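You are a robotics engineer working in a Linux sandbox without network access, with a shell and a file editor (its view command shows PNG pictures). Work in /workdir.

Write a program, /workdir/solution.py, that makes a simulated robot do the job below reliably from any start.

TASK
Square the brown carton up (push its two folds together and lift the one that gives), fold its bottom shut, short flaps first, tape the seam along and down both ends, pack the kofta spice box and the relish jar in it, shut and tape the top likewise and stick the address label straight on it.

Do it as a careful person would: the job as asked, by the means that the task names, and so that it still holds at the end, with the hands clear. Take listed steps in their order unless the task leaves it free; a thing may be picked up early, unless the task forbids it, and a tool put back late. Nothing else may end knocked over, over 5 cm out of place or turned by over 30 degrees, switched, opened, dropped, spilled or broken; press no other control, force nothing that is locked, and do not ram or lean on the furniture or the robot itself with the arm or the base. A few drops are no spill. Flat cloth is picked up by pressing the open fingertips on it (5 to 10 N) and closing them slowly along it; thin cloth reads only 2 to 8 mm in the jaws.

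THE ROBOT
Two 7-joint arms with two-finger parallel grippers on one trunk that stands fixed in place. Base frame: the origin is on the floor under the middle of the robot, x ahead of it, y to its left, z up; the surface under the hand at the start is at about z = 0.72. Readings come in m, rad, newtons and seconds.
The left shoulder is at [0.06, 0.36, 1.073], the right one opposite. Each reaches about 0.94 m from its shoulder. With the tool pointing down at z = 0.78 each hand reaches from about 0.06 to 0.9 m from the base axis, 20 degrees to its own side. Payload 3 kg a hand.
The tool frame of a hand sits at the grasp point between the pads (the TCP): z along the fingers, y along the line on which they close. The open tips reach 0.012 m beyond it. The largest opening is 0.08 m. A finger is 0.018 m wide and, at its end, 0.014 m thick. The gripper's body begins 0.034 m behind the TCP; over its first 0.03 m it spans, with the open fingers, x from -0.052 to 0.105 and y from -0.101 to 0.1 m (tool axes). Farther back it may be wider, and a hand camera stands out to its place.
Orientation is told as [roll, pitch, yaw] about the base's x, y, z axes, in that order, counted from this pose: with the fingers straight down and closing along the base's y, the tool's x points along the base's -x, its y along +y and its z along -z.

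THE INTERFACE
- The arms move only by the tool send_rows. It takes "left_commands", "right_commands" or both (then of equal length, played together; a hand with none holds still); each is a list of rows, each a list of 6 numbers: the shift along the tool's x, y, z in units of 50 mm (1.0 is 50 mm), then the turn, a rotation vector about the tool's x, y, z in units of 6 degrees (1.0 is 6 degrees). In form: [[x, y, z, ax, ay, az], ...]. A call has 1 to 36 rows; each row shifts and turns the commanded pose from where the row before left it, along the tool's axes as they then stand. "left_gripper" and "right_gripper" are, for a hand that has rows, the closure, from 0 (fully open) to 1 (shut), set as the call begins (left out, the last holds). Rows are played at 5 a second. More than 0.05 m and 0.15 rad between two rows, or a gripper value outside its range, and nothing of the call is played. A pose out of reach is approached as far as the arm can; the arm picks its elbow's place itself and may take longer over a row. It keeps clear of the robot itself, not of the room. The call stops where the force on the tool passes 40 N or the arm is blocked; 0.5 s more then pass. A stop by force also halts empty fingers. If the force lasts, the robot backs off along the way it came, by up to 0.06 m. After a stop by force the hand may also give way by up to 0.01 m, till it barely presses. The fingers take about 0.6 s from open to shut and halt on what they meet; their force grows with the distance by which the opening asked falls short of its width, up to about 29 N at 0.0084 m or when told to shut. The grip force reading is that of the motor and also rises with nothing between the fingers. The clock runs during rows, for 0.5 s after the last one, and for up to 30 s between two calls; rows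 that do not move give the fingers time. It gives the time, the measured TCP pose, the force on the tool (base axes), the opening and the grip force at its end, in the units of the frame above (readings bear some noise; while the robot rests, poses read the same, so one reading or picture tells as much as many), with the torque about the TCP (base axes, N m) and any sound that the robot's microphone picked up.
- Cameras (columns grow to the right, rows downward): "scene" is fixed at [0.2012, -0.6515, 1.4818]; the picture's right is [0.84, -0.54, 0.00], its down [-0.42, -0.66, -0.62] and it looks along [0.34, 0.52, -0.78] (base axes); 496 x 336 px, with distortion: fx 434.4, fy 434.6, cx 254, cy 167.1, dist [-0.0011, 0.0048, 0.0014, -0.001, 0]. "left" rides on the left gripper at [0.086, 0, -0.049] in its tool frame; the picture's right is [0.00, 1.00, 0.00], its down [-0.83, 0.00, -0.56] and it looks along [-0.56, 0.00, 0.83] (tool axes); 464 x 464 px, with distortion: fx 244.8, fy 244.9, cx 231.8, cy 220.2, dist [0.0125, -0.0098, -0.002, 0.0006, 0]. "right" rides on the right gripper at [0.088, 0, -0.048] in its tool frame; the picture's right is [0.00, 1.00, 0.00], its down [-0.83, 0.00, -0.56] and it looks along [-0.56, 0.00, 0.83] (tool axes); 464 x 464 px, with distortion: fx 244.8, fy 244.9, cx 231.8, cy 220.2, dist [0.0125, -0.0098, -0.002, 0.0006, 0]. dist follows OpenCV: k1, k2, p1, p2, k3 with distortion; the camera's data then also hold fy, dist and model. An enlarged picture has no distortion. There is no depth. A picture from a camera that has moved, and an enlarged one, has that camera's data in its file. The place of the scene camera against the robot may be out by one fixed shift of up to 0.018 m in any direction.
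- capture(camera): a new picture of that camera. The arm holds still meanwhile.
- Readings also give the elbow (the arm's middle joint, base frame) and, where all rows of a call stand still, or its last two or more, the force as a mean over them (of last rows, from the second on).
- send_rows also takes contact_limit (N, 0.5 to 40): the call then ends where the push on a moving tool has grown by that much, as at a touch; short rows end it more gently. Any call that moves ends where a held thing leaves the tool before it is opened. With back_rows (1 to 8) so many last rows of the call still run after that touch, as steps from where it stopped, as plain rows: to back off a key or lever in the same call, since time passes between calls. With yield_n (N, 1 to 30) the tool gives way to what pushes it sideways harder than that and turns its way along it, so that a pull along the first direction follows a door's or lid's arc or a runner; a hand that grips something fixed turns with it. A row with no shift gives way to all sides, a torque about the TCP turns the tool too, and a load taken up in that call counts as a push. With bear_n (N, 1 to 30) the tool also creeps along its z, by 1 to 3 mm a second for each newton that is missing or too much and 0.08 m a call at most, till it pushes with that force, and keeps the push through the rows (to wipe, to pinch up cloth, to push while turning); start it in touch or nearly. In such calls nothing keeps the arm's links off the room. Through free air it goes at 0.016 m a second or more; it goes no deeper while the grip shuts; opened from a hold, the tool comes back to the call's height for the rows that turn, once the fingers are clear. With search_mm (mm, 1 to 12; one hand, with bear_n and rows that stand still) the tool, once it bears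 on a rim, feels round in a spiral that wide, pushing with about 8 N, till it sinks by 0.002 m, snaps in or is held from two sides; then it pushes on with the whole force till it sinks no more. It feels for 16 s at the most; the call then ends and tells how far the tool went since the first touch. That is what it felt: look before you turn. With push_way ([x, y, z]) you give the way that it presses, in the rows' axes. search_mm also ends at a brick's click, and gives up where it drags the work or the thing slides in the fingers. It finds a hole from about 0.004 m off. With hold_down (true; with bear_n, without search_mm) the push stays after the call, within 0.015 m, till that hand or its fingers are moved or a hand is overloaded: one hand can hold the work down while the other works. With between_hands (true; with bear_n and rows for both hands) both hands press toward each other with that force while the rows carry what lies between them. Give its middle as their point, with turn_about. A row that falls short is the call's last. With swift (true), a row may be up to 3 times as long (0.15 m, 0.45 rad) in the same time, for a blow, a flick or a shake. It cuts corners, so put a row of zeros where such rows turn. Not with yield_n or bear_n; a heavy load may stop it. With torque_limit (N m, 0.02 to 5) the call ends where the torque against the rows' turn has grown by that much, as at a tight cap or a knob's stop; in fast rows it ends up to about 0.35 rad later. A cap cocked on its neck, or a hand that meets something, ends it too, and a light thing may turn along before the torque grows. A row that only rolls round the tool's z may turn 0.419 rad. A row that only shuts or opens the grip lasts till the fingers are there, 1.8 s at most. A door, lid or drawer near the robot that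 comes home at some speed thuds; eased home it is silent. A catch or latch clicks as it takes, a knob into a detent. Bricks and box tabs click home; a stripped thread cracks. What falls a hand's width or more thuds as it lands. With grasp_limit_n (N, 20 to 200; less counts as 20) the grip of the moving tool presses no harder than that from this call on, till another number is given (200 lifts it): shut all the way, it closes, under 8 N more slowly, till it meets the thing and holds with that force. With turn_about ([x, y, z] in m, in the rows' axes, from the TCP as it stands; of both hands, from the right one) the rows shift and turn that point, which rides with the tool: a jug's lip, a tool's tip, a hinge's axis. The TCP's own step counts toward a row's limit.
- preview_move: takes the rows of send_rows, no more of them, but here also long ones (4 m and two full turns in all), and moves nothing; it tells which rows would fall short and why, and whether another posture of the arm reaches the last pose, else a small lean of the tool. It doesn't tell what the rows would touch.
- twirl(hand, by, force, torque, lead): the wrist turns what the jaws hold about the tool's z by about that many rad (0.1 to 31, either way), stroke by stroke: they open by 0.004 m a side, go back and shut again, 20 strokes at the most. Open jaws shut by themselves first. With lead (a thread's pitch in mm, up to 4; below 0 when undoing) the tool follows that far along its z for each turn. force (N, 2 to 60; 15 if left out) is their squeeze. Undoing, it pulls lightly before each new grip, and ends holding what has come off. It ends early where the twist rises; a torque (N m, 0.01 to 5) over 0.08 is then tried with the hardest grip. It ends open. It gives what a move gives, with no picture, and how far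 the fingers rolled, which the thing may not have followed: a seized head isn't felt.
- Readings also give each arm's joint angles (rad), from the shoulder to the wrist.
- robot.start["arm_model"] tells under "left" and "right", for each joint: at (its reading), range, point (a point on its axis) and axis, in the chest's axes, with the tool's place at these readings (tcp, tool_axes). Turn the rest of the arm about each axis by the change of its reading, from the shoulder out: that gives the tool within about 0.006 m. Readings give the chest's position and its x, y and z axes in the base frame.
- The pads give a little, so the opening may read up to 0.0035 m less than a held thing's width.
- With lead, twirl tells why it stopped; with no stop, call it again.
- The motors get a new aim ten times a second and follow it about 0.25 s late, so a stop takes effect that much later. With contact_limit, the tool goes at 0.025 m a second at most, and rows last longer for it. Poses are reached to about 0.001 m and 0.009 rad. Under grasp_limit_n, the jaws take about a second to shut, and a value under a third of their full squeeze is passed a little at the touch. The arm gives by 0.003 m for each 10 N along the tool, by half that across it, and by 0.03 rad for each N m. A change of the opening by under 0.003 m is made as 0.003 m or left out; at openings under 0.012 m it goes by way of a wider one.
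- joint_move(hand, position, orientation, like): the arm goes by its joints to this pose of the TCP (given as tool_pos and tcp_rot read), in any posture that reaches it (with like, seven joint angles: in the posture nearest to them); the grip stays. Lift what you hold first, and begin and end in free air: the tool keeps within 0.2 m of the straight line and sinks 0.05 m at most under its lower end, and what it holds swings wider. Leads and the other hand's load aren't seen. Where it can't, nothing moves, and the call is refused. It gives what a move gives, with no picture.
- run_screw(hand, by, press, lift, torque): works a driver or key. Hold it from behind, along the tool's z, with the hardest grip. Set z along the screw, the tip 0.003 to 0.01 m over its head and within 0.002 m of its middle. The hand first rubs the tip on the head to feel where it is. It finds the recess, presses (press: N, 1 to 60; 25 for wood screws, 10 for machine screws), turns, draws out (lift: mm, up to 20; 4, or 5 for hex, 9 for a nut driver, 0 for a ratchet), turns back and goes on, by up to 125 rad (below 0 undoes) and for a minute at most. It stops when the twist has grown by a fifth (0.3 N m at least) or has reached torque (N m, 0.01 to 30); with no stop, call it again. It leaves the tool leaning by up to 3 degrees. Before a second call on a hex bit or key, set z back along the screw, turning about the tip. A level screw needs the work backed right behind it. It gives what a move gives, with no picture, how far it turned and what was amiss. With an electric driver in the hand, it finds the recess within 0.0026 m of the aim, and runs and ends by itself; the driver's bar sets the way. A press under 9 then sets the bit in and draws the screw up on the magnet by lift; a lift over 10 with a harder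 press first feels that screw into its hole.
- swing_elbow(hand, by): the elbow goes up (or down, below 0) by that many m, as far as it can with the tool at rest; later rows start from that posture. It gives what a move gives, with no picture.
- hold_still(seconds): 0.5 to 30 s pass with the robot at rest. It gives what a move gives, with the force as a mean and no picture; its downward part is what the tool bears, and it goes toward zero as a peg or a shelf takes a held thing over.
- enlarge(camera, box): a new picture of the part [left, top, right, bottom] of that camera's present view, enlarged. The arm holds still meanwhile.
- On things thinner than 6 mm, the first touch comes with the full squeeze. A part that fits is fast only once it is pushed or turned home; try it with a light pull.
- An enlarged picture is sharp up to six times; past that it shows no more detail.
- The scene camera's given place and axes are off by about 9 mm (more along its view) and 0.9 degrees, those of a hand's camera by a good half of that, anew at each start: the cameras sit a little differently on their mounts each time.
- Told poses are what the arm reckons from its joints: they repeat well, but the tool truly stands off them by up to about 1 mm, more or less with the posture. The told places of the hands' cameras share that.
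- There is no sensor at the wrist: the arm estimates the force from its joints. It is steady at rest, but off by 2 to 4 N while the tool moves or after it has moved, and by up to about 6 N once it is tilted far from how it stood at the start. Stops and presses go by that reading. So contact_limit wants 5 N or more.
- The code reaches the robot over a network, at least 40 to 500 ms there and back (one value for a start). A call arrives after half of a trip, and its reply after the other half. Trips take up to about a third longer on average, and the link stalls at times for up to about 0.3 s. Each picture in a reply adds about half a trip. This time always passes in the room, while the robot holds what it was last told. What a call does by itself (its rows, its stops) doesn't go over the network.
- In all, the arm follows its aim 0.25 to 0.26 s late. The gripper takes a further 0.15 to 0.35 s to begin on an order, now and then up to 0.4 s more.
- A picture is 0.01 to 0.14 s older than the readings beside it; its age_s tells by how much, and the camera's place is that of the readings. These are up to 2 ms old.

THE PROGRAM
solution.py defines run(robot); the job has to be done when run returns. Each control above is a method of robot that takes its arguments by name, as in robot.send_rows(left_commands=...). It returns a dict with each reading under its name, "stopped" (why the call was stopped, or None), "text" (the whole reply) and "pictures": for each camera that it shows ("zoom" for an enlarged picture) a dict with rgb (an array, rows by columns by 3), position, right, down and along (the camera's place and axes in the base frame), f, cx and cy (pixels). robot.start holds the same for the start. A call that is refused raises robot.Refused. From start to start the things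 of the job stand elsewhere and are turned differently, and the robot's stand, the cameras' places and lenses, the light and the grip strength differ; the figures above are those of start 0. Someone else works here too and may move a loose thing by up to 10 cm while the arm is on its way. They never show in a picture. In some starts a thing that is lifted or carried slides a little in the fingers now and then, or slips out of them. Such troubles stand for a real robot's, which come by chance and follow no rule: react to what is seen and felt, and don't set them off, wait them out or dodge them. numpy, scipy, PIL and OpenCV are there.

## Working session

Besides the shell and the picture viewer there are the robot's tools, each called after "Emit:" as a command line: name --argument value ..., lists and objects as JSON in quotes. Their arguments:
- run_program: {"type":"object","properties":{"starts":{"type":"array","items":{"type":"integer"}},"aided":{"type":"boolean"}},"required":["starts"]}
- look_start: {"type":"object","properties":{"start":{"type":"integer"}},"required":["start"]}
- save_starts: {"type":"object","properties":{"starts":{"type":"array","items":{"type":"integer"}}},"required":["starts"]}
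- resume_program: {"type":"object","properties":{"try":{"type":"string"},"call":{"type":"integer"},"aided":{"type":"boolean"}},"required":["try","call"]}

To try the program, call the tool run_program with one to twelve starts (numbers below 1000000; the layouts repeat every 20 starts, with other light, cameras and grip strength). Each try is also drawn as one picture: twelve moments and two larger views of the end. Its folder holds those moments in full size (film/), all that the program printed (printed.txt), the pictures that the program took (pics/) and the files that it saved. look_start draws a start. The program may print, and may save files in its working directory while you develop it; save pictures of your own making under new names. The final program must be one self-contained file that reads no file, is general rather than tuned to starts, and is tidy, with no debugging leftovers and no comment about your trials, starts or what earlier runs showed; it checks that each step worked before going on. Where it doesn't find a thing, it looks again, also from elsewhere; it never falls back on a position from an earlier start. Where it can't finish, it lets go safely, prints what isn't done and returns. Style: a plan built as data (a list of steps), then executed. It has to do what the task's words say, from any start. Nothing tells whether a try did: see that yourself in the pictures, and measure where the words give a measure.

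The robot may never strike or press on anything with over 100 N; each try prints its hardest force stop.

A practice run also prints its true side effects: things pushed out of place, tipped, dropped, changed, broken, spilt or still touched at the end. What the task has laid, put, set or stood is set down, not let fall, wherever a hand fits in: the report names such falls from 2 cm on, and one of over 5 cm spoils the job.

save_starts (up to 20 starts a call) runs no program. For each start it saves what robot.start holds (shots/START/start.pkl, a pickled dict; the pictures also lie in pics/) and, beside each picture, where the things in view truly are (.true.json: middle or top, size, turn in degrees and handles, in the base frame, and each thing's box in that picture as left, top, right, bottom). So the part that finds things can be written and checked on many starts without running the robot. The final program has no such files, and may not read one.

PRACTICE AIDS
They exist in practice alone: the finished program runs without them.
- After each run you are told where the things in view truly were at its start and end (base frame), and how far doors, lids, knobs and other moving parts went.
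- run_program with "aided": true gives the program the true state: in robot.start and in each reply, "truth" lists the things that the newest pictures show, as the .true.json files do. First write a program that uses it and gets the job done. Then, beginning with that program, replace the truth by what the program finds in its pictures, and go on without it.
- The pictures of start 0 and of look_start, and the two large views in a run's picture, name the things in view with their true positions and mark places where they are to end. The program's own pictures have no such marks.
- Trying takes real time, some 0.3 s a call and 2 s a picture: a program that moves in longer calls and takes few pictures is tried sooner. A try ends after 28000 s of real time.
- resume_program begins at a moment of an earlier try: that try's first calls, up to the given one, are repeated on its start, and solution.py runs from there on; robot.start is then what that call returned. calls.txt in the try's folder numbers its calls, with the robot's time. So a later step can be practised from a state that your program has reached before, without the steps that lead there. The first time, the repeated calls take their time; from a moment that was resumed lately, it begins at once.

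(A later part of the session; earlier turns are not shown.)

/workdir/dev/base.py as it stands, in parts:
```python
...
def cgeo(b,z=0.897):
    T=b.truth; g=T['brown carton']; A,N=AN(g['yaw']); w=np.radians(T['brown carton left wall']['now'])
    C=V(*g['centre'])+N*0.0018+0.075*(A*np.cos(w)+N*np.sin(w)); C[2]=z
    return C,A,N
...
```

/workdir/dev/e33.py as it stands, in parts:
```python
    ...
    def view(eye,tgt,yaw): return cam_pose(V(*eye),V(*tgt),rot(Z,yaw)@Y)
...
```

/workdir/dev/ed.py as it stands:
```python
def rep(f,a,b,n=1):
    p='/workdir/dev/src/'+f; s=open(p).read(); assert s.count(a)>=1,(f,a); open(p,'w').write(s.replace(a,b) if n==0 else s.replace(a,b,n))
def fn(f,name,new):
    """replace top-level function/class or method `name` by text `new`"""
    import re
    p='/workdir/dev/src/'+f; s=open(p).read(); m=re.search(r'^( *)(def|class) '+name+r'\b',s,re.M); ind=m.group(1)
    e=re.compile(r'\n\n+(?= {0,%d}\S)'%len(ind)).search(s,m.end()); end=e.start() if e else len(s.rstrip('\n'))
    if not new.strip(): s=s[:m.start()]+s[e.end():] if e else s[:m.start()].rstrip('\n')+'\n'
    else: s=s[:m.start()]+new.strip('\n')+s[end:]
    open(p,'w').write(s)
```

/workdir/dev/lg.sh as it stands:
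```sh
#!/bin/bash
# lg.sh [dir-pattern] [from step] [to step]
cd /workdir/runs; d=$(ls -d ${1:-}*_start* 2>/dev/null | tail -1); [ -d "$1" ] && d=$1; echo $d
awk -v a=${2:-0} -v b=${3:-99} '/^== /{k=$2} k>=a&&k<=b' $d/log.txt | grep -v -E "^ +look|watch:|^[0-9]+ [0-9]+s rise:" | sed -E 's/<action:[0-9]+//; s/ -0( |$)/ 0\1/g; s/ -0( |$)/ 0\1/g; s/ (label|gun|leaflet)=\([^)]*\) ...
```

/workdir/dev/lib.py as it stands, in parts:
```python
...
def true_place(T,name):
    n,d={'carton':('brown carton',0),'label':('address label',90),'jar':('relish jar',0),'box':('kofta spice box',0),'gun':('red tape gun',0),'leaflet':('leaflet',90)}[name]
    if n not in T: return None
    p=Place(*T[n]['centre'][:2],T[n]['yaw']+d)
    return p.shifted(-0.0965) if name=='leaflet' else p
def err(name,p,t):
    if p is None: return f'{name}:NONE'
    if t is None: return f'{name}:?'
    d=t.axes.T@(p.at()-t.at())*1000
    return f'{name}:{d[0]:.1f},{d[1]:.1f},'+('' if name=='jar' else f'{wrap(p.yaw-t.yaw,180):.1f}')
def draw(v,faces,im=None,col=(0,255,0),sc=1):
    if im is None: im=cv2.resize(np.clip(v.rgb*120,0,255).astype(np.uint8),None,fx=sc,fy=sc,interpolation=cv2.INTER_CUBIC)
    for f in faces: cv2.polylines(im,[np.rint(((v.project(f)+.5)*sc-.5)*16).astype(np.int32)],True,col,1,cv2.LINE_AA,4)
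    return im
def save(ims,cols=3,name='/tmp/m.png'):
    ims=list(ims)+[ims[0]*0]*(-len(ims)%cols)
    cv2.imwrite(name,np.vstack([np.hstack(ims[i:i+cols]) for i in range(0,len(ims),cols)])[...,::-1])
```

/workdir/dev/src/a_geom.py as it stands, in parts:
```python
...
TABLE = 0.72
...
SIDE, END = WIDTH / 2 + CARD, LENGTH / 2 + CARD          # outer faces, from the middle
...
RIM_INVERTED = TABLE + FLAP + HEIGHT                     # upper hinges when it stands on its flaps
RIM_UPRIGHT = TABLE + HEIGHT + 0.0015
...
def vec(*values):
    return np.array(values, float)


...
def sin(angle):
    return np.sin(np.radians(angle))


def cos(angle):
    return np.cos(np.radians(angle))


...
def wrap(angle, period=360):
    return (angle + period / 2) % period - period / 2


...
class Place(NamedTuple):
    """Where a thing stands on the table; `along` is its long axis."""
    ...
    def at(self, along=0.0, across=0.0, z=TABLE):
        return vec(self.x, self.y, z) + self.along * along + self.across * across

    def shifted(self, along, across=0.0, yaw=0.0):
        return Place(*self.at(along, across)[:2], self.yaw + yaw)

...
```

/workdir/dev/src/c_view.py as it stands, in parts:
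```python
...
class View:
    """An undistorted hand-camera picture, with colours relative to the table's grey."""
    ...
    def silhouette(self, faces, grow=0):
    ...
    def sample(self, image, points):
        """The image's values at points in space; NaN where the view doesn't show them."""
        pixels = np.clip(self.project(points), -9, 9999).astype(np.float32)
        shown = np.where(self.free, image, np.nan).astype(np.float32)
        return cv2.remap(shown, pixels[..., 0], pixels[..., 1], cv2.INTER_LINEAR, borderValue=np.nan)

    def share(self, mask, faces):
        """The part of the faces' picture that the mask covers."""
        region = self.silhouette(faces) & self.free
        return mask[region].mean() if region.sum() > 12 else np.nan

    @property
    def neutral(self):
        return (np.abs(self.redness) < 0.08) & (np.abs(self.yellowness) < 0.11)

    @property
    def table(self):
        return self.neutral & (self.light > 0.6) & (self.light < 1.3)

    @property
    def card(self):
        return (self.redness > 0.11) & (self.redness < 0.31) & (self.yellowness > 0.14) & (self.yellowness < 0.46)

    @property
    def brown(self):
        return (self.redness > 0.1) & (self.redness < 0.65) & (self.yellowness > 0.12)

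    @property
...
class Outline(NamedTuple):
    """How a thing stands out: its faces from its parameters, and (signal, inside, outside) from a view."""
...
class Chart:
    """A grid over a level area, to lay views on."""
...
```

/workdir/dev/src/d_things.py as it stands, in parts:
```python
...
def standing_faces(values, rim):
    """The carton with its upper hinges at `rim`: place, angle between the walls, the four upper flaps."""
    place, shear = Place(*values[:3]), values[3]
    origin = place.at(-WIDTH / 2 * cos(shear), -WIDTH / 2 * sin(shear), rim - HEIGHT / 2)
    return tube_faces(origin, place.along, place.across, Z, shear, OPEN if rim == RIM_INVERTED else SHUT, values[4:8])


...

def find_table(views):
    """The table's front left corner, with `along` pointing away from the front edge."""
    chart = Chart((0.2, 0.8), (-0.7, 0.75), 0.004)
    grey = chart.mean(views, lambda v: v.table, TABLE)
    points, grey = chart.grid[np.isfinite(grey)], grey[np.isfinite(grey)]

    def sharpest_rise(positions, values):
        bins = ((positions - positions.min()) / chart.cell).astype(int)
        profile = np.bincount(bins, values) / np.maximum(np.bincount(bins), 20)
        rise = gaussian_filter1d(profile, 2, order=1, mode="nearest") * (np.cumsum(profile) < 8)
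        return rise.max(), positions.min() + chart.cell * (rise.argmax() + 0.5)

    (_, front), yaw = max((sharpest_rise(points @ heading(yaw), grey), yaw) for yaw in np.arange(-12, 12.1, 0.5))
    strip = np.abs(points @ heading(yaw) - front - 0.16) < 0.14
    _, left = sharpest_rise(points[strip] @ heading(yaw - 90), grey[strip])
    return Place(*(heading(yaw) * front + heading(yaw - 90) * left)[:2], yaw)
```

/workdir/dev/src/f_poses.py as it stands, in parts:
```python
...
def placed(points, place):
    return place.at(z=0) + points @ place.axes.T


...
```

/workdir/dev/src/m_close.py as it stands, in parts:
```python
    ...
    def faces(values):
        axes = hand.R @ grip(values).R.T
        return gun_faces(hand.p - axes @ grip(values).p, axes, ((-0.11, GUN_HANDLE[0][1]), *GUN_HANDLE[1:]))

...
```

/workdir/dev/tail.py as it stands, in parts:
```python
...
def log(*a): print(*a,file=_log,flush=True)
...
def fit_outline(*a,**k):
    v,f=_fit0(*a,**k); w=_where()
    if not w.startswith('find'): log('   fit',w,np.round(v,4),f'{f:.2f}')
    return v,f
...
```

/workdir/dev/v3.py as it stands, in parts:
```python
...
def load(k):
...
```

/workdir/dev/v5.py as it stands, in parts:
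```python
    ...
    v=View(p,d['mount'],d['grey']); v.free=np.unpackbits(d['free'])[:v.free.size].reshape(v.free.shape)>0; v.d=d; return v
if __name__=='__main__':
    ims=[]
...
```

```bash
cd /workdir/dev; W=200 ./lg.sh "" 6 7; ./lg.sh 075 7 7 | head -20
```

```text
079_start3
== 6 turn it for taping (call 84)
85 198s turn_to_work:1309 |L 430 -140 1032 F -1 1 0 w31.8 e6 |R 450 -519 1079 F 1 0 0 w80.1 e15 | = 
86 200s turn_to_work:1310 |L 431 -140 961 F -1 1 -2 w31.8 e7 | = 
87 203s turn_to_work:1311 |L 431 -140 961 F -1 0 -2 w3.0 e7 | c 431 -135 846 y-88 t90 w87 b 60 62 0 -11 t 0 0 1 0 
88 204s turn_to_work:1315 |L 430 -140 992 F 0 1 -3 w3.0 e6 | c 428 -135 877 y-88 t93 w86 b 60 62 -2 -11 t 0 0 1 0 
89 208s turn_to_work:1316 |L 487 -105 991 F 1 0 -2 w3.0 e9 | c 490 -100 877 y-155 t93 w86 b 60 62 -2 -11 t 0 0 1 0 
90 209s set_down:1161<turn_to_work:1317 |L 487 -104 981 F 0 0 -1 w3.0 e10 | c 490 -100 866 y-155 t93 w86 b 60 62 -2 -11 t 0 0 1 0 
91 211s set_down:1163<turn_to_work:1317 |L 487 -105 962 F 1 1 3 w3.0 e10 | c 491 -103 846 y-155 t90 w87 b 60 62 0 -11 t 0 0 1 0 
92 214s set_down:1164<turn_to_work:1317 |L 487 -105 962 F 1 1 -1 w32.1 e10 | = 
   fit measure_standing:1042<turn_to_work:1318 [  0.522   -0.1752  25.5319  86.8828 -11.2911 132.6552   0.8809  57.1277] 0.70
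   cpu 1s  carton=(0.522,-0.175,26)[1,-2,1] jar=(0.488,0.180,0)[4,-2] box=(0.331,0.097,94)[-2,-0,0] | c 491 -103 846 y-155 t90 w87 b 60 62 0 -11 t 0 0 1 0
== 7 fold the bottom's long flaps (call 97)
98 225s fold_long_flaps:1360 |L 507 -145 961 F 0 0 -1 w80.1 e10 |R 590 -315 1065 F -1 0 0 w0.0 e-4 | = 
99 229s fold_long_flaps:1362 |L 507 -146 902 F -1 0 2 w80.1 e11 | c 496 -101 846 y-155 t90 w87 b 96 97 -1 -11 t 0 0 0 0 
100 232s fold_by_edge:1348<fold_long_flaps:1363 |R 560 -253 989 F 1 1 3 w0.0 e-4 | c 496 -101 846 y-155 t90 w87 b 96 97 -1 -11 t 0 0 0 1 
101 234s fold_by_edge:1349<fold_long_flaps:1363 |R 558 -249 981 F 0 0 0 w0.0 e-4 | c 496 -101 846 y-155 t90 w87 b 96 97 -1 -12 t 0 0 0 0 
102 238s fold_by_edge:1350<fold_long_flaps:1363 |R 531 -194 945 F 0 0 0 w0.0 e-7 | c 496 -101 846 y-155 t90 w87 b 96 97 -1 -12 t 0 0 0 1 
103 241s fold_by_edge:1351<fold_long_flaps:1363 |R 539 -206 912 F 0 2 5 w0.0 e-10 | c 496 -101 846 y-155 t90 w87 b 96 97 -1 -26 t 0 0 0 1 
104 244s fold_long_flaps:1364 |L 507 -145 1031 F 1 0 0 w80.1 e8 | c 500 -101 850 y-155 t91 w87 b 62 63 -1 -23 t 0 0 0 0 
105 247s fold_by_edge:1348<fold_long_flaps:1365 |L 484 -97 992 F 1 0 -2 w0.0 e4 | c 500 -102 851 y-156 t92 w87 b 62 63 -1 -22 t 0 0 0 0 
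106 248s fold_by_edge:1349<fold_long_flaps:1365 |L 485 -100 983 F 0 2 2 w0.0 e5 | c 501 -105 848 y-156 t90 w87 b 62 62 0 -22 t 0 0 0 4 
107 252s fold_by_edge:1350<fold_long_flaps:1365 |L 507 -142 981 F 1 2 1 w3.9 e8 | c 517 -141 847 y-158 t91 w90 b 61 62 5 5 t 1 -1 -1 18  STOP stopped in row 16 (left hand): the force on the tool passe
!! TROUBLE Trouble('stopped in row 16 (left hand): the force on the tool passed its limit at 44 N (the readings are from after the stop); the commanded pose is now the measured one') 670
   cpu 0s  carton=(0.522,-0.175,26)[-6,47,3] jar=(0.488,0.180,0)[4,-2] box=(0.331,0.097,94)[-2,-0,0] | c 520 -143 846 y-157 t90 w88 b 60 62 1 -3 t 1 -1 0 5
075_start21
== 7 fold the bottom's long flaps (call 95)
96 204s fold_long_flaps:1333 |L 505 -146 962 F -1 -2 -1 w80.0 e-30 |R 587 -316 1065 F -1 1 -1 w0.0 e-2 | = 
97 208s fold_long_flaps:1335 |L 505 -147 904 F -1 0 1 w79.7 e-32 | c 494 -102 846 y-155 t90 w87 b 94 95 -1 -1 t 0 0 0 1 
98 211s fold_by_edge:1321<fold_long_flaps:1336 |R 558 -254 989 F -2 1 0 w0.0 e-2 | c 494 -102 846 y-155 t90 w87 b 94 96 -1 -1 t 0 0 0 1 
99 212s fold_by_edge:1322<fold_long_flaps:1336 |R 556 -251 984 F -2 -3 8 w0.0 e-2 | c 494 -102 846 y-155 t90 w87 b 94 96 -1 0 t 0 0 0 1 
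100 217s fold_by_edge:1323<fold_long_flaps:1336 |R 530 -195 947 F 0 0 6 w0.0 e-3 | c 494 -102 846 y-155 t90 w87 b 94 96 -1 58 t 0 0 0 1 
101 220s fold_by_edge:1324<fold_long_flaps:1336 |R 535 -205 914 F -5 7 13 w0.0 e-4 | c 496 -105 846 y-155 t90 w87 b 94 95 -1 90 t 0 0 -2 3 
102 222s fold_long_flaps:1337 |L 504 -146 1032 F 0 1 -1 w80.0 e-27 | c 496 -107 846 y-155 t90 w87 b 90 90 -1 90 t 0 0 -2 4 
103 225s fold_by_edge:1321<fold_long_flaps:1338 |L 481 -98 992 F -1 1 0 w0.0 e-18 | c 497 -107 846 y-155 t90 w87 b 90 90 -1 90 t 0 0 -2 4 
104 227s fold_by_edge:1322<fold_long_flaps:1338 |L 482 -101 984 F 0 0 -1 w0.0 e-19 | = 
105 231s fold_by_edge:1323<fold_long_flaps:1338 |L 510 -158 951 F -4 2 2 w0.0 e-25 | c 497 -107 846 y-155 t90 w87 b 90 90 54 90 t 0 0 -1 4 
106 234s fold_by_edge:1324<fold_long_flaps:1338 |L 504 -146 917 F 0 -2 5 w0.0 e-29 | c 496 -105 846 y-155 t90 w87 b 90 90 85 90 t 0 0 0 3 
107 236s fold_long_flaps:1339 |L 495 -127 1003 F -2 1 -3 w0.0 e-21 |R 543 -225 1000 F -1 1 -2 w0.0 e-2 | c 496 -106 846 y-155 t90 w88 b 88 89 43 53 t 0 0 0 2 
   fit measure_standing:1016<fold_long_flaps:1340 [ 0.5248 -0.1763 24.4396 87.4278 55.3638 79.3389 46.433  76.511 ] 0.67
   cpu 1s  carton=(0.525,-0.176,24)[-0,1,-1] jar=(0.429,0.242,0)[3,-4] box=(0.508,0.159,69)[-1,-1,1] | c 496 -106 846 y-155 t90 w88 b 88 89 43 53 t 0 0 0 2
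```

```bash
cd /workdir/dev; cat v5.py | head -20; python - <<'EOF'
from ed import *
rep('d_things.py','def find_table(','''def fit_standing(views, rim, guess, shear, flaps):
    """Place, wall angle and upper flap angles of the standing carton, and how well they fit the views."""
    outline = Outline(lambda values: standing_faces(values, rim), card_contrast)
    gains = [view.free * (2.0 * view.brown - 1) for view in views]

    def refined(values, *reaches):
        return fit_outline(views, outline, values, (0.02, 0.02, 8, 8 if shear < 85 else 1.5, *np.where(values[4:] < 35, 10, 2)), reaches)

    def cover(values):
        return sum(gain[view.silhouette(outline.faces(values))].sum() for view, gain in zip(views, gains)) - 8 * np.abs(values[4:] - flaps).sum()

    values = vec(*guess, shear, *flaps)
    for reaches in ((20, 12, 7, 4), (7, 4)):
        values, _ = refined(values, *reaches)
        for k in range(4):
            values = max((np.where(np.arange(8) == 4 + k, angle, values) for angle in flaps[k] + np.arange(-160, 161, 4)
                          if -75 < angle < 95), key=cover)
    return refined(values, 5, 3, 2.5)


def find_table(''')
EOF
cat > t_flap.py <<'EOF'
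from lib import *
import os,re
def loadv(f):
    d=pickle.load(open(f,'rb')); p=dict(d['p']); p['rgb']=cv2.imdecode(p['rgb'],1); v=View(p,d['mount'],d['grey']); v.free=np.unpackbits(d['free'])[:v.light.size].reshape(v.light.shape)>0; return v,d
def pairs(pats):
    for pat in pats:
        for f in sorted(glob.glob(f'/workdir/runs/{pat}*/v*l.pkl')):
            n=int(f[-8:-5]); g=f[:-8]+f'{n+1:03d}r.pkl'
            if os.path.exists(g):
                b,d=loadv(g)
                if 'measure_standing' in d['where']: yield f,[loadv(f)[0],b],d['T']
def truth(T):
    g=T['brown carton']; inv=g['centre'][2]>.81; w=T.get('brown carton left wall',T.get('brown carton right wall',{})).get('now',88); s=1 if inv else -1
    p=Place(*g['centre'][:2],g['yaw']).shifted(.075*cos(w),s*(.0018+.075*sin(w))); n=lambda x:T.get(f'brown carton {x} {"bottom" if inv else "top"} flap',{}).get('now',np.nan)
    fl=[n('front'),n('right'),n('back'),n('left')] if inv else [n('back'),n('right'),n('front'),n('left')]
    if not inv: w=180-w
    if abs(p.yaw)>130: p=p.shifted(0,0,180); p=p._replace(yaw=wrap(p.yaw)); fl=fl[2:]+fl[:2]
    return p,w,vec(*fl),RIM_INVERTED if inv else RIM_UPRIGHT
if __name__=='__main__':
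    rng=np.random.default_rng(0)
    for f,views,T in pairs(sys.argv[1:]):
        p,w,fl,rim=truth(T); out=f'{f[14:17]}/{f[-8:-5]} true {fl.round()}'
        for exp in (np.nan_to_num(fl).round(-1),np.nan_to_num(fl).round(-1)+np.where(rng.random(4)<.5,np.where(fl>30,-55,50),0)):
            t=time.time(); v,fo=fit_standing(views,rim,p.shifted(*rng.normal(0,.008,2),rng.normal(0,3)),88 if abs(w-90)<5 else 77,exp)
            out+=f' | {err("",Place(*v[:3]),p)} w{v[3]-w:.0f} {v[4:].round()} {fo:.2f}'
        print(out.replace('. ',' ').replace('.]',']').replace('  ',' '),f'{time.time()-t:.1f}s')
EOF
python t_flap.py 075 077 079
```

```text
from lib import *
def loadv(path):
    d=pickle.load(open(path,'rb')); p=dict(d['p']); p['rgb']=cv2.imdecode(p['rgb'],-1)
    v=View(p,d['mount'],d['grey']); v.free=np.unpackbits(d['free'])[:v.free.size].reshape(v.free.shape)>0; v.d=d; return v
if __name__=='__main__':
    ims=[]
    for a in sys.argv[3:]:
        v=loadv(glob.glob(f'/workdir/runs/{sys.argv[1]}*/v{a}*.pkl')[0]); im=draw(v,[],sc=float(sys.argv[2])); cv2.putText(im,a,(5,20),0,.6,(255,255,0)); ims.append(im)
    save(ims,min(len(ims),int(3/float(sys.argv[2]))))
075/071 true [0 0 0 0] | :-1.4,3.8,-0.1 w2 [-1 -1 3 6] 0.62 | :-1.4,3.8,-0.1 w2 [-1 -1 3 6] 0.62 1.2s
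075/080 true [-1 61 -0 59] | :0.4,1.4,-0.0 w-0 [-2 60 1 60] 0.72 | :0.4,1.3,-0.0 w-0 [-2 49 1 53] 0.73 1.2s
075/093 true [-0 59 -0 61] | :0.5,-1.6,0.8 w-1 [-0 60 -0 60] 0.68 | :0.4,-1.7,0.7 w-1 [-0 45 -0 60] 0.68 1.2s
075/110 true [53 88 43 89] | :-0.5,0.3,-0.3 w-0 [55 90 43 90] 0.75 | :-0.4,0.3,-0.4 w-0 [55 45 43 90] 0.69 1.3s
075/154 true [90 90 90 90] | :-0.1,-0.9,0.5 w-1 [90 90 90 90] 0.73 | :-0.2,-0.9,0.5 w-1 [89 47 90 86] 0.72 1.2s
075/170 true [ 1 -0 -0 0] | :-1.0,-1.1,-0.4 w-1 [3 1 1 2] 0.78 | :-1.7,-1.0,-0.3 w-0 [ 2 0 0 50] 0.68 1.2s
075/179 true [-51 -0 -50  0] | :-0.6,-0.1,0.1 w-0 [-51  0 -50  2] 0.73 | :-0.7,-0.1,0.1 w-0 [-51  0 -50  2] 0.72 2.0s
077/220 true [-51 -0 -50  0] | :-0.7,-0.3,0.1 w-0 [-51  1 -50  2] 0.77 | :-0.8,-0.4,0.1 w-0 [-51  0 -50  2] 0.77 1.6s
077/243 true [-51 -0 -50  0] | :-0.9,-1.2,0.1 w-0 [-51  0 -50  2] 0.76 | :-0.9,-1.2,0.1 w-0 [-51  0 -50  2] 0.76 1.3s
077/253 true [-51 62 -50  0] | :-1.3,-0.4,-0.3 w-0 [-51 60 -50  2] 0.80 | :-1.2,-0.4,-0.3 w-0 [-51 60 -50  2] 0.80 1.2s
077/263 true [-51 62 -49 65] | :-0.2,-0.6,0.1 w-0 [-51 60 -50 60] 0.80 | :-0.1,-0.4,-0.1 w0 [-51 60 -52 60] 0.78 1.2s
077/271 true [-18 62 -17 65] | :0.2,-1.0,0.3 w-0 [-18 60 -18 60] 0.81 | :0.2,-1.0,0.3 w-0 [-18 45 -18 60] 0.81 1.2s
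077/288 true [48 89 39 88] | :-0.8,-0.5,-0.2 w-1 [51 90 38 90] 0.85 | :-0.7,-0.5,-0.2 w-0 [51 90 38 79] 0.86 1.2s
079/071 true [ 0 -0 -9 0] | :-0.4,1.1,-0.3 w1 [21 -0 -7 4] 0.64 | :-0.4,1.2,-0.3 w1 [21 -0 -7 4] 0.64 1.2s
079/082 true [ -0 62 -11 60] | :1.2,1.1,0.3 w0 [ -1 60 -10 60] 0.65 | :1.5,1.0,0.2 w0 [ -1 46 -10 53] 0.65 1.2s
079/095 true [-11 60 -0 62] | :1.1,-1.9,0.6 w-0 [-11 60  1 60] 0.68 | :1.1,-1.9,0.6 w-0 [-11 45  1 60] 0.68 1.2s
```

```bash
cd /workdir/dev; python - <<'EOF'
from v5 import *
ims=[]
for r,n in (('079',71),('077',243),('077',263)):
    for k,h in ((0,'l'),(1,'r')):
        v=loadv(glob.glob(f'/workdir/runs/{r}*/v{n+k:03d}{h}.pkl')[0]); ims.append(draw(v,[])[40:400])
save(ims[::2]+ims[1::2],3)
EOF
```

```text
(no output)
```

View /tmp/m.png

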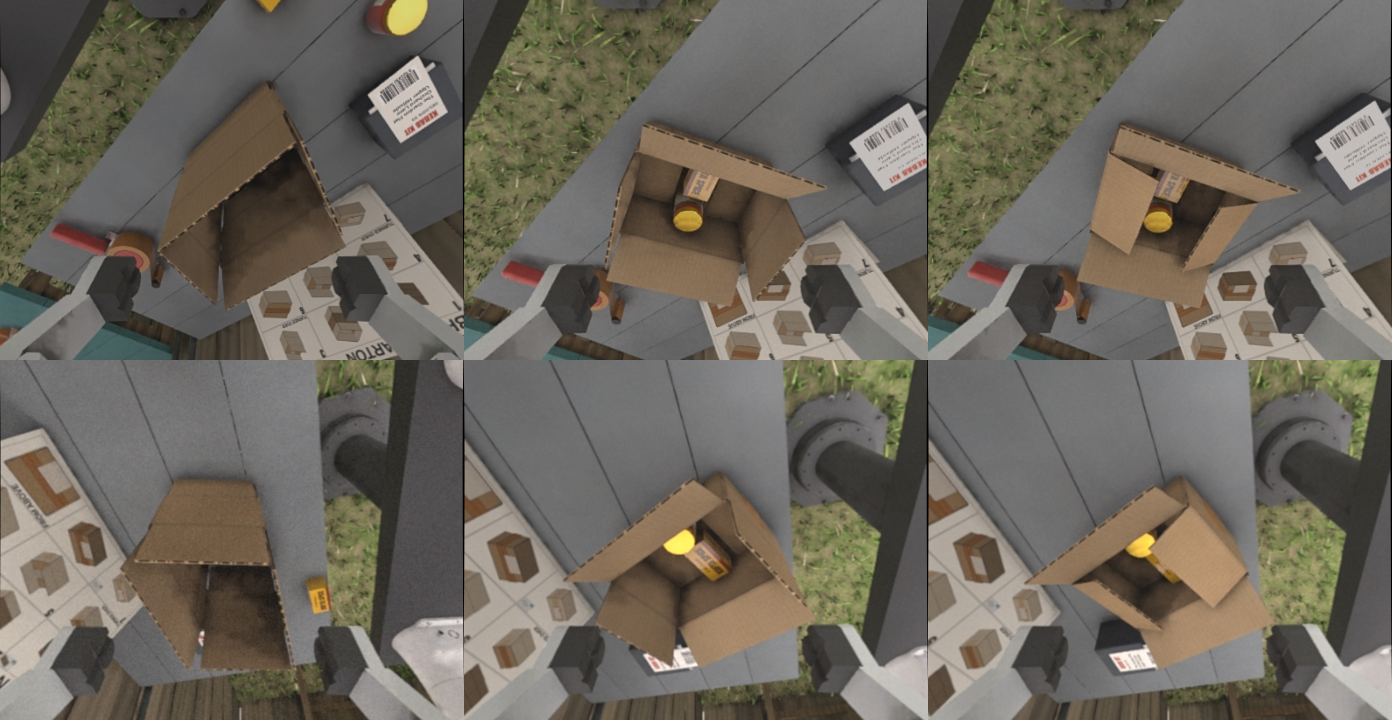

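```bash
cd /workdir/dev; python - <<'EOF'
from ed import *
fn('d_things.py','fit_standing','''
def fit_standing(views, rim, guess, shear, flaps):
    """Place, wall angle and upper flap angles of the standing carton, and how well they fit the views."""
    outline = Outline(lambda values: standing_faces(values, rim), card_contrast)
    gains = [view.free * (2.0 * view.brown - 1) for view in views]
    ribs = [view.ribbed for view in views]

    def refined(values, *reaches):
        return fit_outline(views, outline, values, (0.02, 0.02, 8, 8 if shear < 85 else 1.5, 3, 3, 3, 3), reaches)

    def evidence(values, k):
        faces = outline.faces(values)
        inner, outer = faces[6 * k + 2], faces[6 * k + 5]
        edge = np.linspace(inner[2] + outer[2], inner[3] + outer[3], 60)[None] / 2
        return sum(gain[view.silhouette(faces)].sum() / 4000 + np.nansum(view.sample(rib, edge)) / 60
                   for view, gain, rib in zip(views, gains, ribs)) - abs(values[4 + k] - flaps[k]) / 400

    values = vec(*guess, shear, *flaps)
    for reaches in ((20, 12, 7, 4), (7, 4)):
        values, _ = refined(values, *reaches)
        for k in range(4):
            values = max((np.where(np.arange(8) == 4 + k, angle, values) for angle in range(-70, 93, 2)),
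                         key=lambda trial: evidence(trial, k))
    return refined(values, 5, 3, 2.5)
''')
rep('c_view.py','''    @property
    def warmth(self):''','''    @property
    def ribbed(self):
        """How much the picture looks like the cut edge of corrugated card."""
        level = np.log(self.rgb[..., 0] + 0.05)
        detail = np.abs(cv2.GaussianBlur(level, (0, 0), 0.7) - cv2.GaussianBlur(level, (0, 0), 2.5))
        return np.clip(cv2.GaussianBlur(detail * self.brown, (0, 0), 1.5) / 0.12, 0, 1)

    @property
    def warmth(self):''')
EOF
python t_flap.py 075 077 079 073 | cut -c1-170
```

```text
075/071 true [0 0 0 0] | :-1.4,3.8,-0.1 w2 [-1 -0 3 6] 0.62 | :-1.3,3.8,-0.1 w2 [-1 -1 3 6] 0.62 2.2s
075/080 true [-1 61 -0 59] | :0.4,1.2,-0.1 w-0 [-2 64 1 64] 0.74 | :0.3,1.2,-0.1 w-0 [-2 64 1 64] 0.73 4.1s
075/093 true [-0 59 -0 61] | :0.4,-1.7,0.7 w-1 [-0 62 -0 64] 0.69 | :0.4,-1.6,0.6 w-1 [-0 62 -0 64] 0.70 4.0s
075/110 true [53 88 43 89] | :-0.4,0.7,-0.4 w-0 [55 88 48 83] 0.66 | :-0.5,0.8,-0.4 w-0 [55 88 48 82] 0.66 3.9s
075/154 true [90 90 90 90] | :-0.0,-0.8,0.5 w-1 [53 47 46 90] 0.60 | :0.0,-0.7,0.4 w-1 [51 47 46 6] 0.54 2.4s
075/170 true [ 1 -0 -0 0] | :-1.1,-1.1,-0.4 w-1 [3 1 1 2] 0.78 | :-1.0,-1.1,-0.4 w-1 [3 1 1 2] 0.79 2.9s
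075/179 true [-51 -0 -50  0] | :-0.6,-0.1,0.1 w-0 [-51  0 -50  2] 0.72 | :-0.6,-0.1,0.1 w-0 [-51  0 -50  2] 0.73 3.5s
077/220 true [-51 -0 -50  0] | :-0.6,-0.3,0.1 w-0 [-51  1 -50  2] 0.77 | :-0.7,-0.3,0.1 w-0 [-51  0 -50  2] 0.77 3.2s
077/243 true [-51 -0 -50  0] | :-0.9,-1.2,0.1 w-0 [-51  0 -50  2] 0.76 | :-0.8,-1.2,0.1 w-0 [-51  0 -50  2] 0.76 2.5s
077/253 true [-51 62 -50  0] | :-1.2,-0.4,-0.3 w-0 [-51 60 -50  2] 0.80 | :-1.2,-0.4,-0.3 w-0 [-51 60 -50  2] 0.80 2.5s
077/263 true [-51 62 -49 65] | :-0.2,-0.7,0.1 w-0 [-51 60 -50 66] 0.80 | :-0.3,-0.6,0.0 w0 [-51 60 -50 66] 0.79 2.7s
077/271 true [-18 62 -17 65] | :0.1,-1.0,0.3 w-0 [-18 64 -18 68] 0.81 | :0.2,-1.0,0.3 w-0 [-18 64 -18 68] 0.81 3.4s
077/288 true [48 89 39 88] | :-0.7,-0.6,-0.2 w-0 [51 90 38 80] 0.86 | :-0.7,-0.5,-0.2 w-0 [51 90 38 77] 0.86 3.9s
079/071 true [ 0 -0 -9 0] | :-0.2,2.1,-0.4 w1 [-1 0 -7 2] 0.64 | :-0.1,2.2,-0.3 w1 [-1 0 -7 2] 0.62 4.0s
079/082 true [ -0 62 -11 60] | :1.3,1.2,0.2 w-0 [ -1 66 -10 64] 0.67 | :1.3,1.1,0.2 w-0 [ -1 66 -10 64] 0.66 3.9s
079/095 true [-11 60 -0 62] | :1.1,-1.9,0.6 w-0 [-11 60  1 64] 0.68 | :1.1,-1.9,0.6 w-0 [-11 60  1 64] 0.68 3.1s
073/207 true [-51 -0 -51  1] | :-1.1,-0.8,-0.3 w-0 [-50  1 -51  1] 0.77 | :-1.2,-0.7,-0.3 w-0 [-50  1 -51  2] 0.79 3.1s
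073/230 true [-51 -0 -50  1] | :-1.5,-0.7,-0.3 w-1 [-50  1 -51  2] 0.81 | :-1.5,-0.7,-0.3 w-1 [-50  1 -51  2] 0.81 2.3s
073/240 true [-51 65 -50  1] | :-1.5,-0.4,-0.3 w-0 [-50 62 -51  2] 0.85 | :-1.5,-0.4,-0.3 w-0 [-50 62 -51  2] 0.84 2.2s
073/250 true [-50 63 -50 65] | :-0.9,-0.0,0.1 w0 [-50 60 -51 67] 0.84 | :-0.9,-0.1,0.1 w0 [-50 60 -51 65] 0.84 2.7s
073/258 true [-17 63 -17 65] | :-0.4,-0.7,0.4 w-0 [-17 60 -17 68] 0.83 | :-0.4,-0.6,0.5 w-0 [-17 60 -17 68] 0.84 3.2s
073/275 true [49 88 39 88] | :-0.4,-0.9,0.5 w-1 [50 83 38 80] 0.87 | :-0.4,-0.9,0.5 w-1 [50 83 38 80] 0.87 2.6s
```

```bash
cd /workdir/dev; grep -rh -i "joint" /workdir/runs/0[0-3]*/printed.txt 2>/dev/null | grep -v "joint angles" | head -3 | cut -c1-300; python - <<'EOF'
from t_flap import *
ims=[]
for f,views,T in pairs(['075','077']):
    p,w,fl,rim=truth(T)
    if f[-8:-5] in('154',):
        for v in views:
            for name,pts in (('top',lambda a:np.array([[p.at(t,a,rim+.002) for t in np.linspace(-.1,.1,9)]])),('near',lambda a:np.array([[p.at(-END,a,rim-d) for d in np.linspace(.005,.065,7)]]))):
                print(name,*[np.round(v.sample(v.redness,pts(a))[0]*100) for a in (0,.012,.05)])
    if f[-8:-5] in('179','220','243'):
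        for v in views:
            ch=Chart((-.12,.12),(-.085,.085),.001); pts=placed(ch.grid,p)+Z*(TABLE+.045)
            ims.append(np.clip(np.nan_to_num(np.dstack([v.sample(v.rgb[...,c],pts) for c in range(3)]))*120,0,255).astype(np.uint8))
save(ims,6)
EOF
```

```text
right joints allow a turn about the tool's z of: [1.571, -4.189]
right joints allow a turn about the tool's z of: [2.269, -3.491]
right joints allow a turn about the tool's z of: [1.92, -3.665]
top [35. 35. 33. 33. 32. 33. 34. 36. 37.] [36. 35. 34. 33. 32. 33. 33. 36. 37.] [21. 21. 21. 21. 22. 22. 22. 21. 21.]
near [ 9. 14. 16. 14. 14. 15. 16.] [ 9. 10. 10. 11. 12. 14. 14.] [1. 2. 5. 6. 6. 6. 6.]
top [34. 33. 32. 30. 29. 28. 29. 29. 29.] [34. 33. 32. 30. 29. 29. 28. 28. 29.] [21. 21. 22. 22. 22. 21. 21. 21. 21.]
near [33. 33. 32. 27. 24. 22. 20.] [27. 29. 29. 27. 24. 21. 20.] [12. 11. 12. 12. 12. 12. 12.]
```

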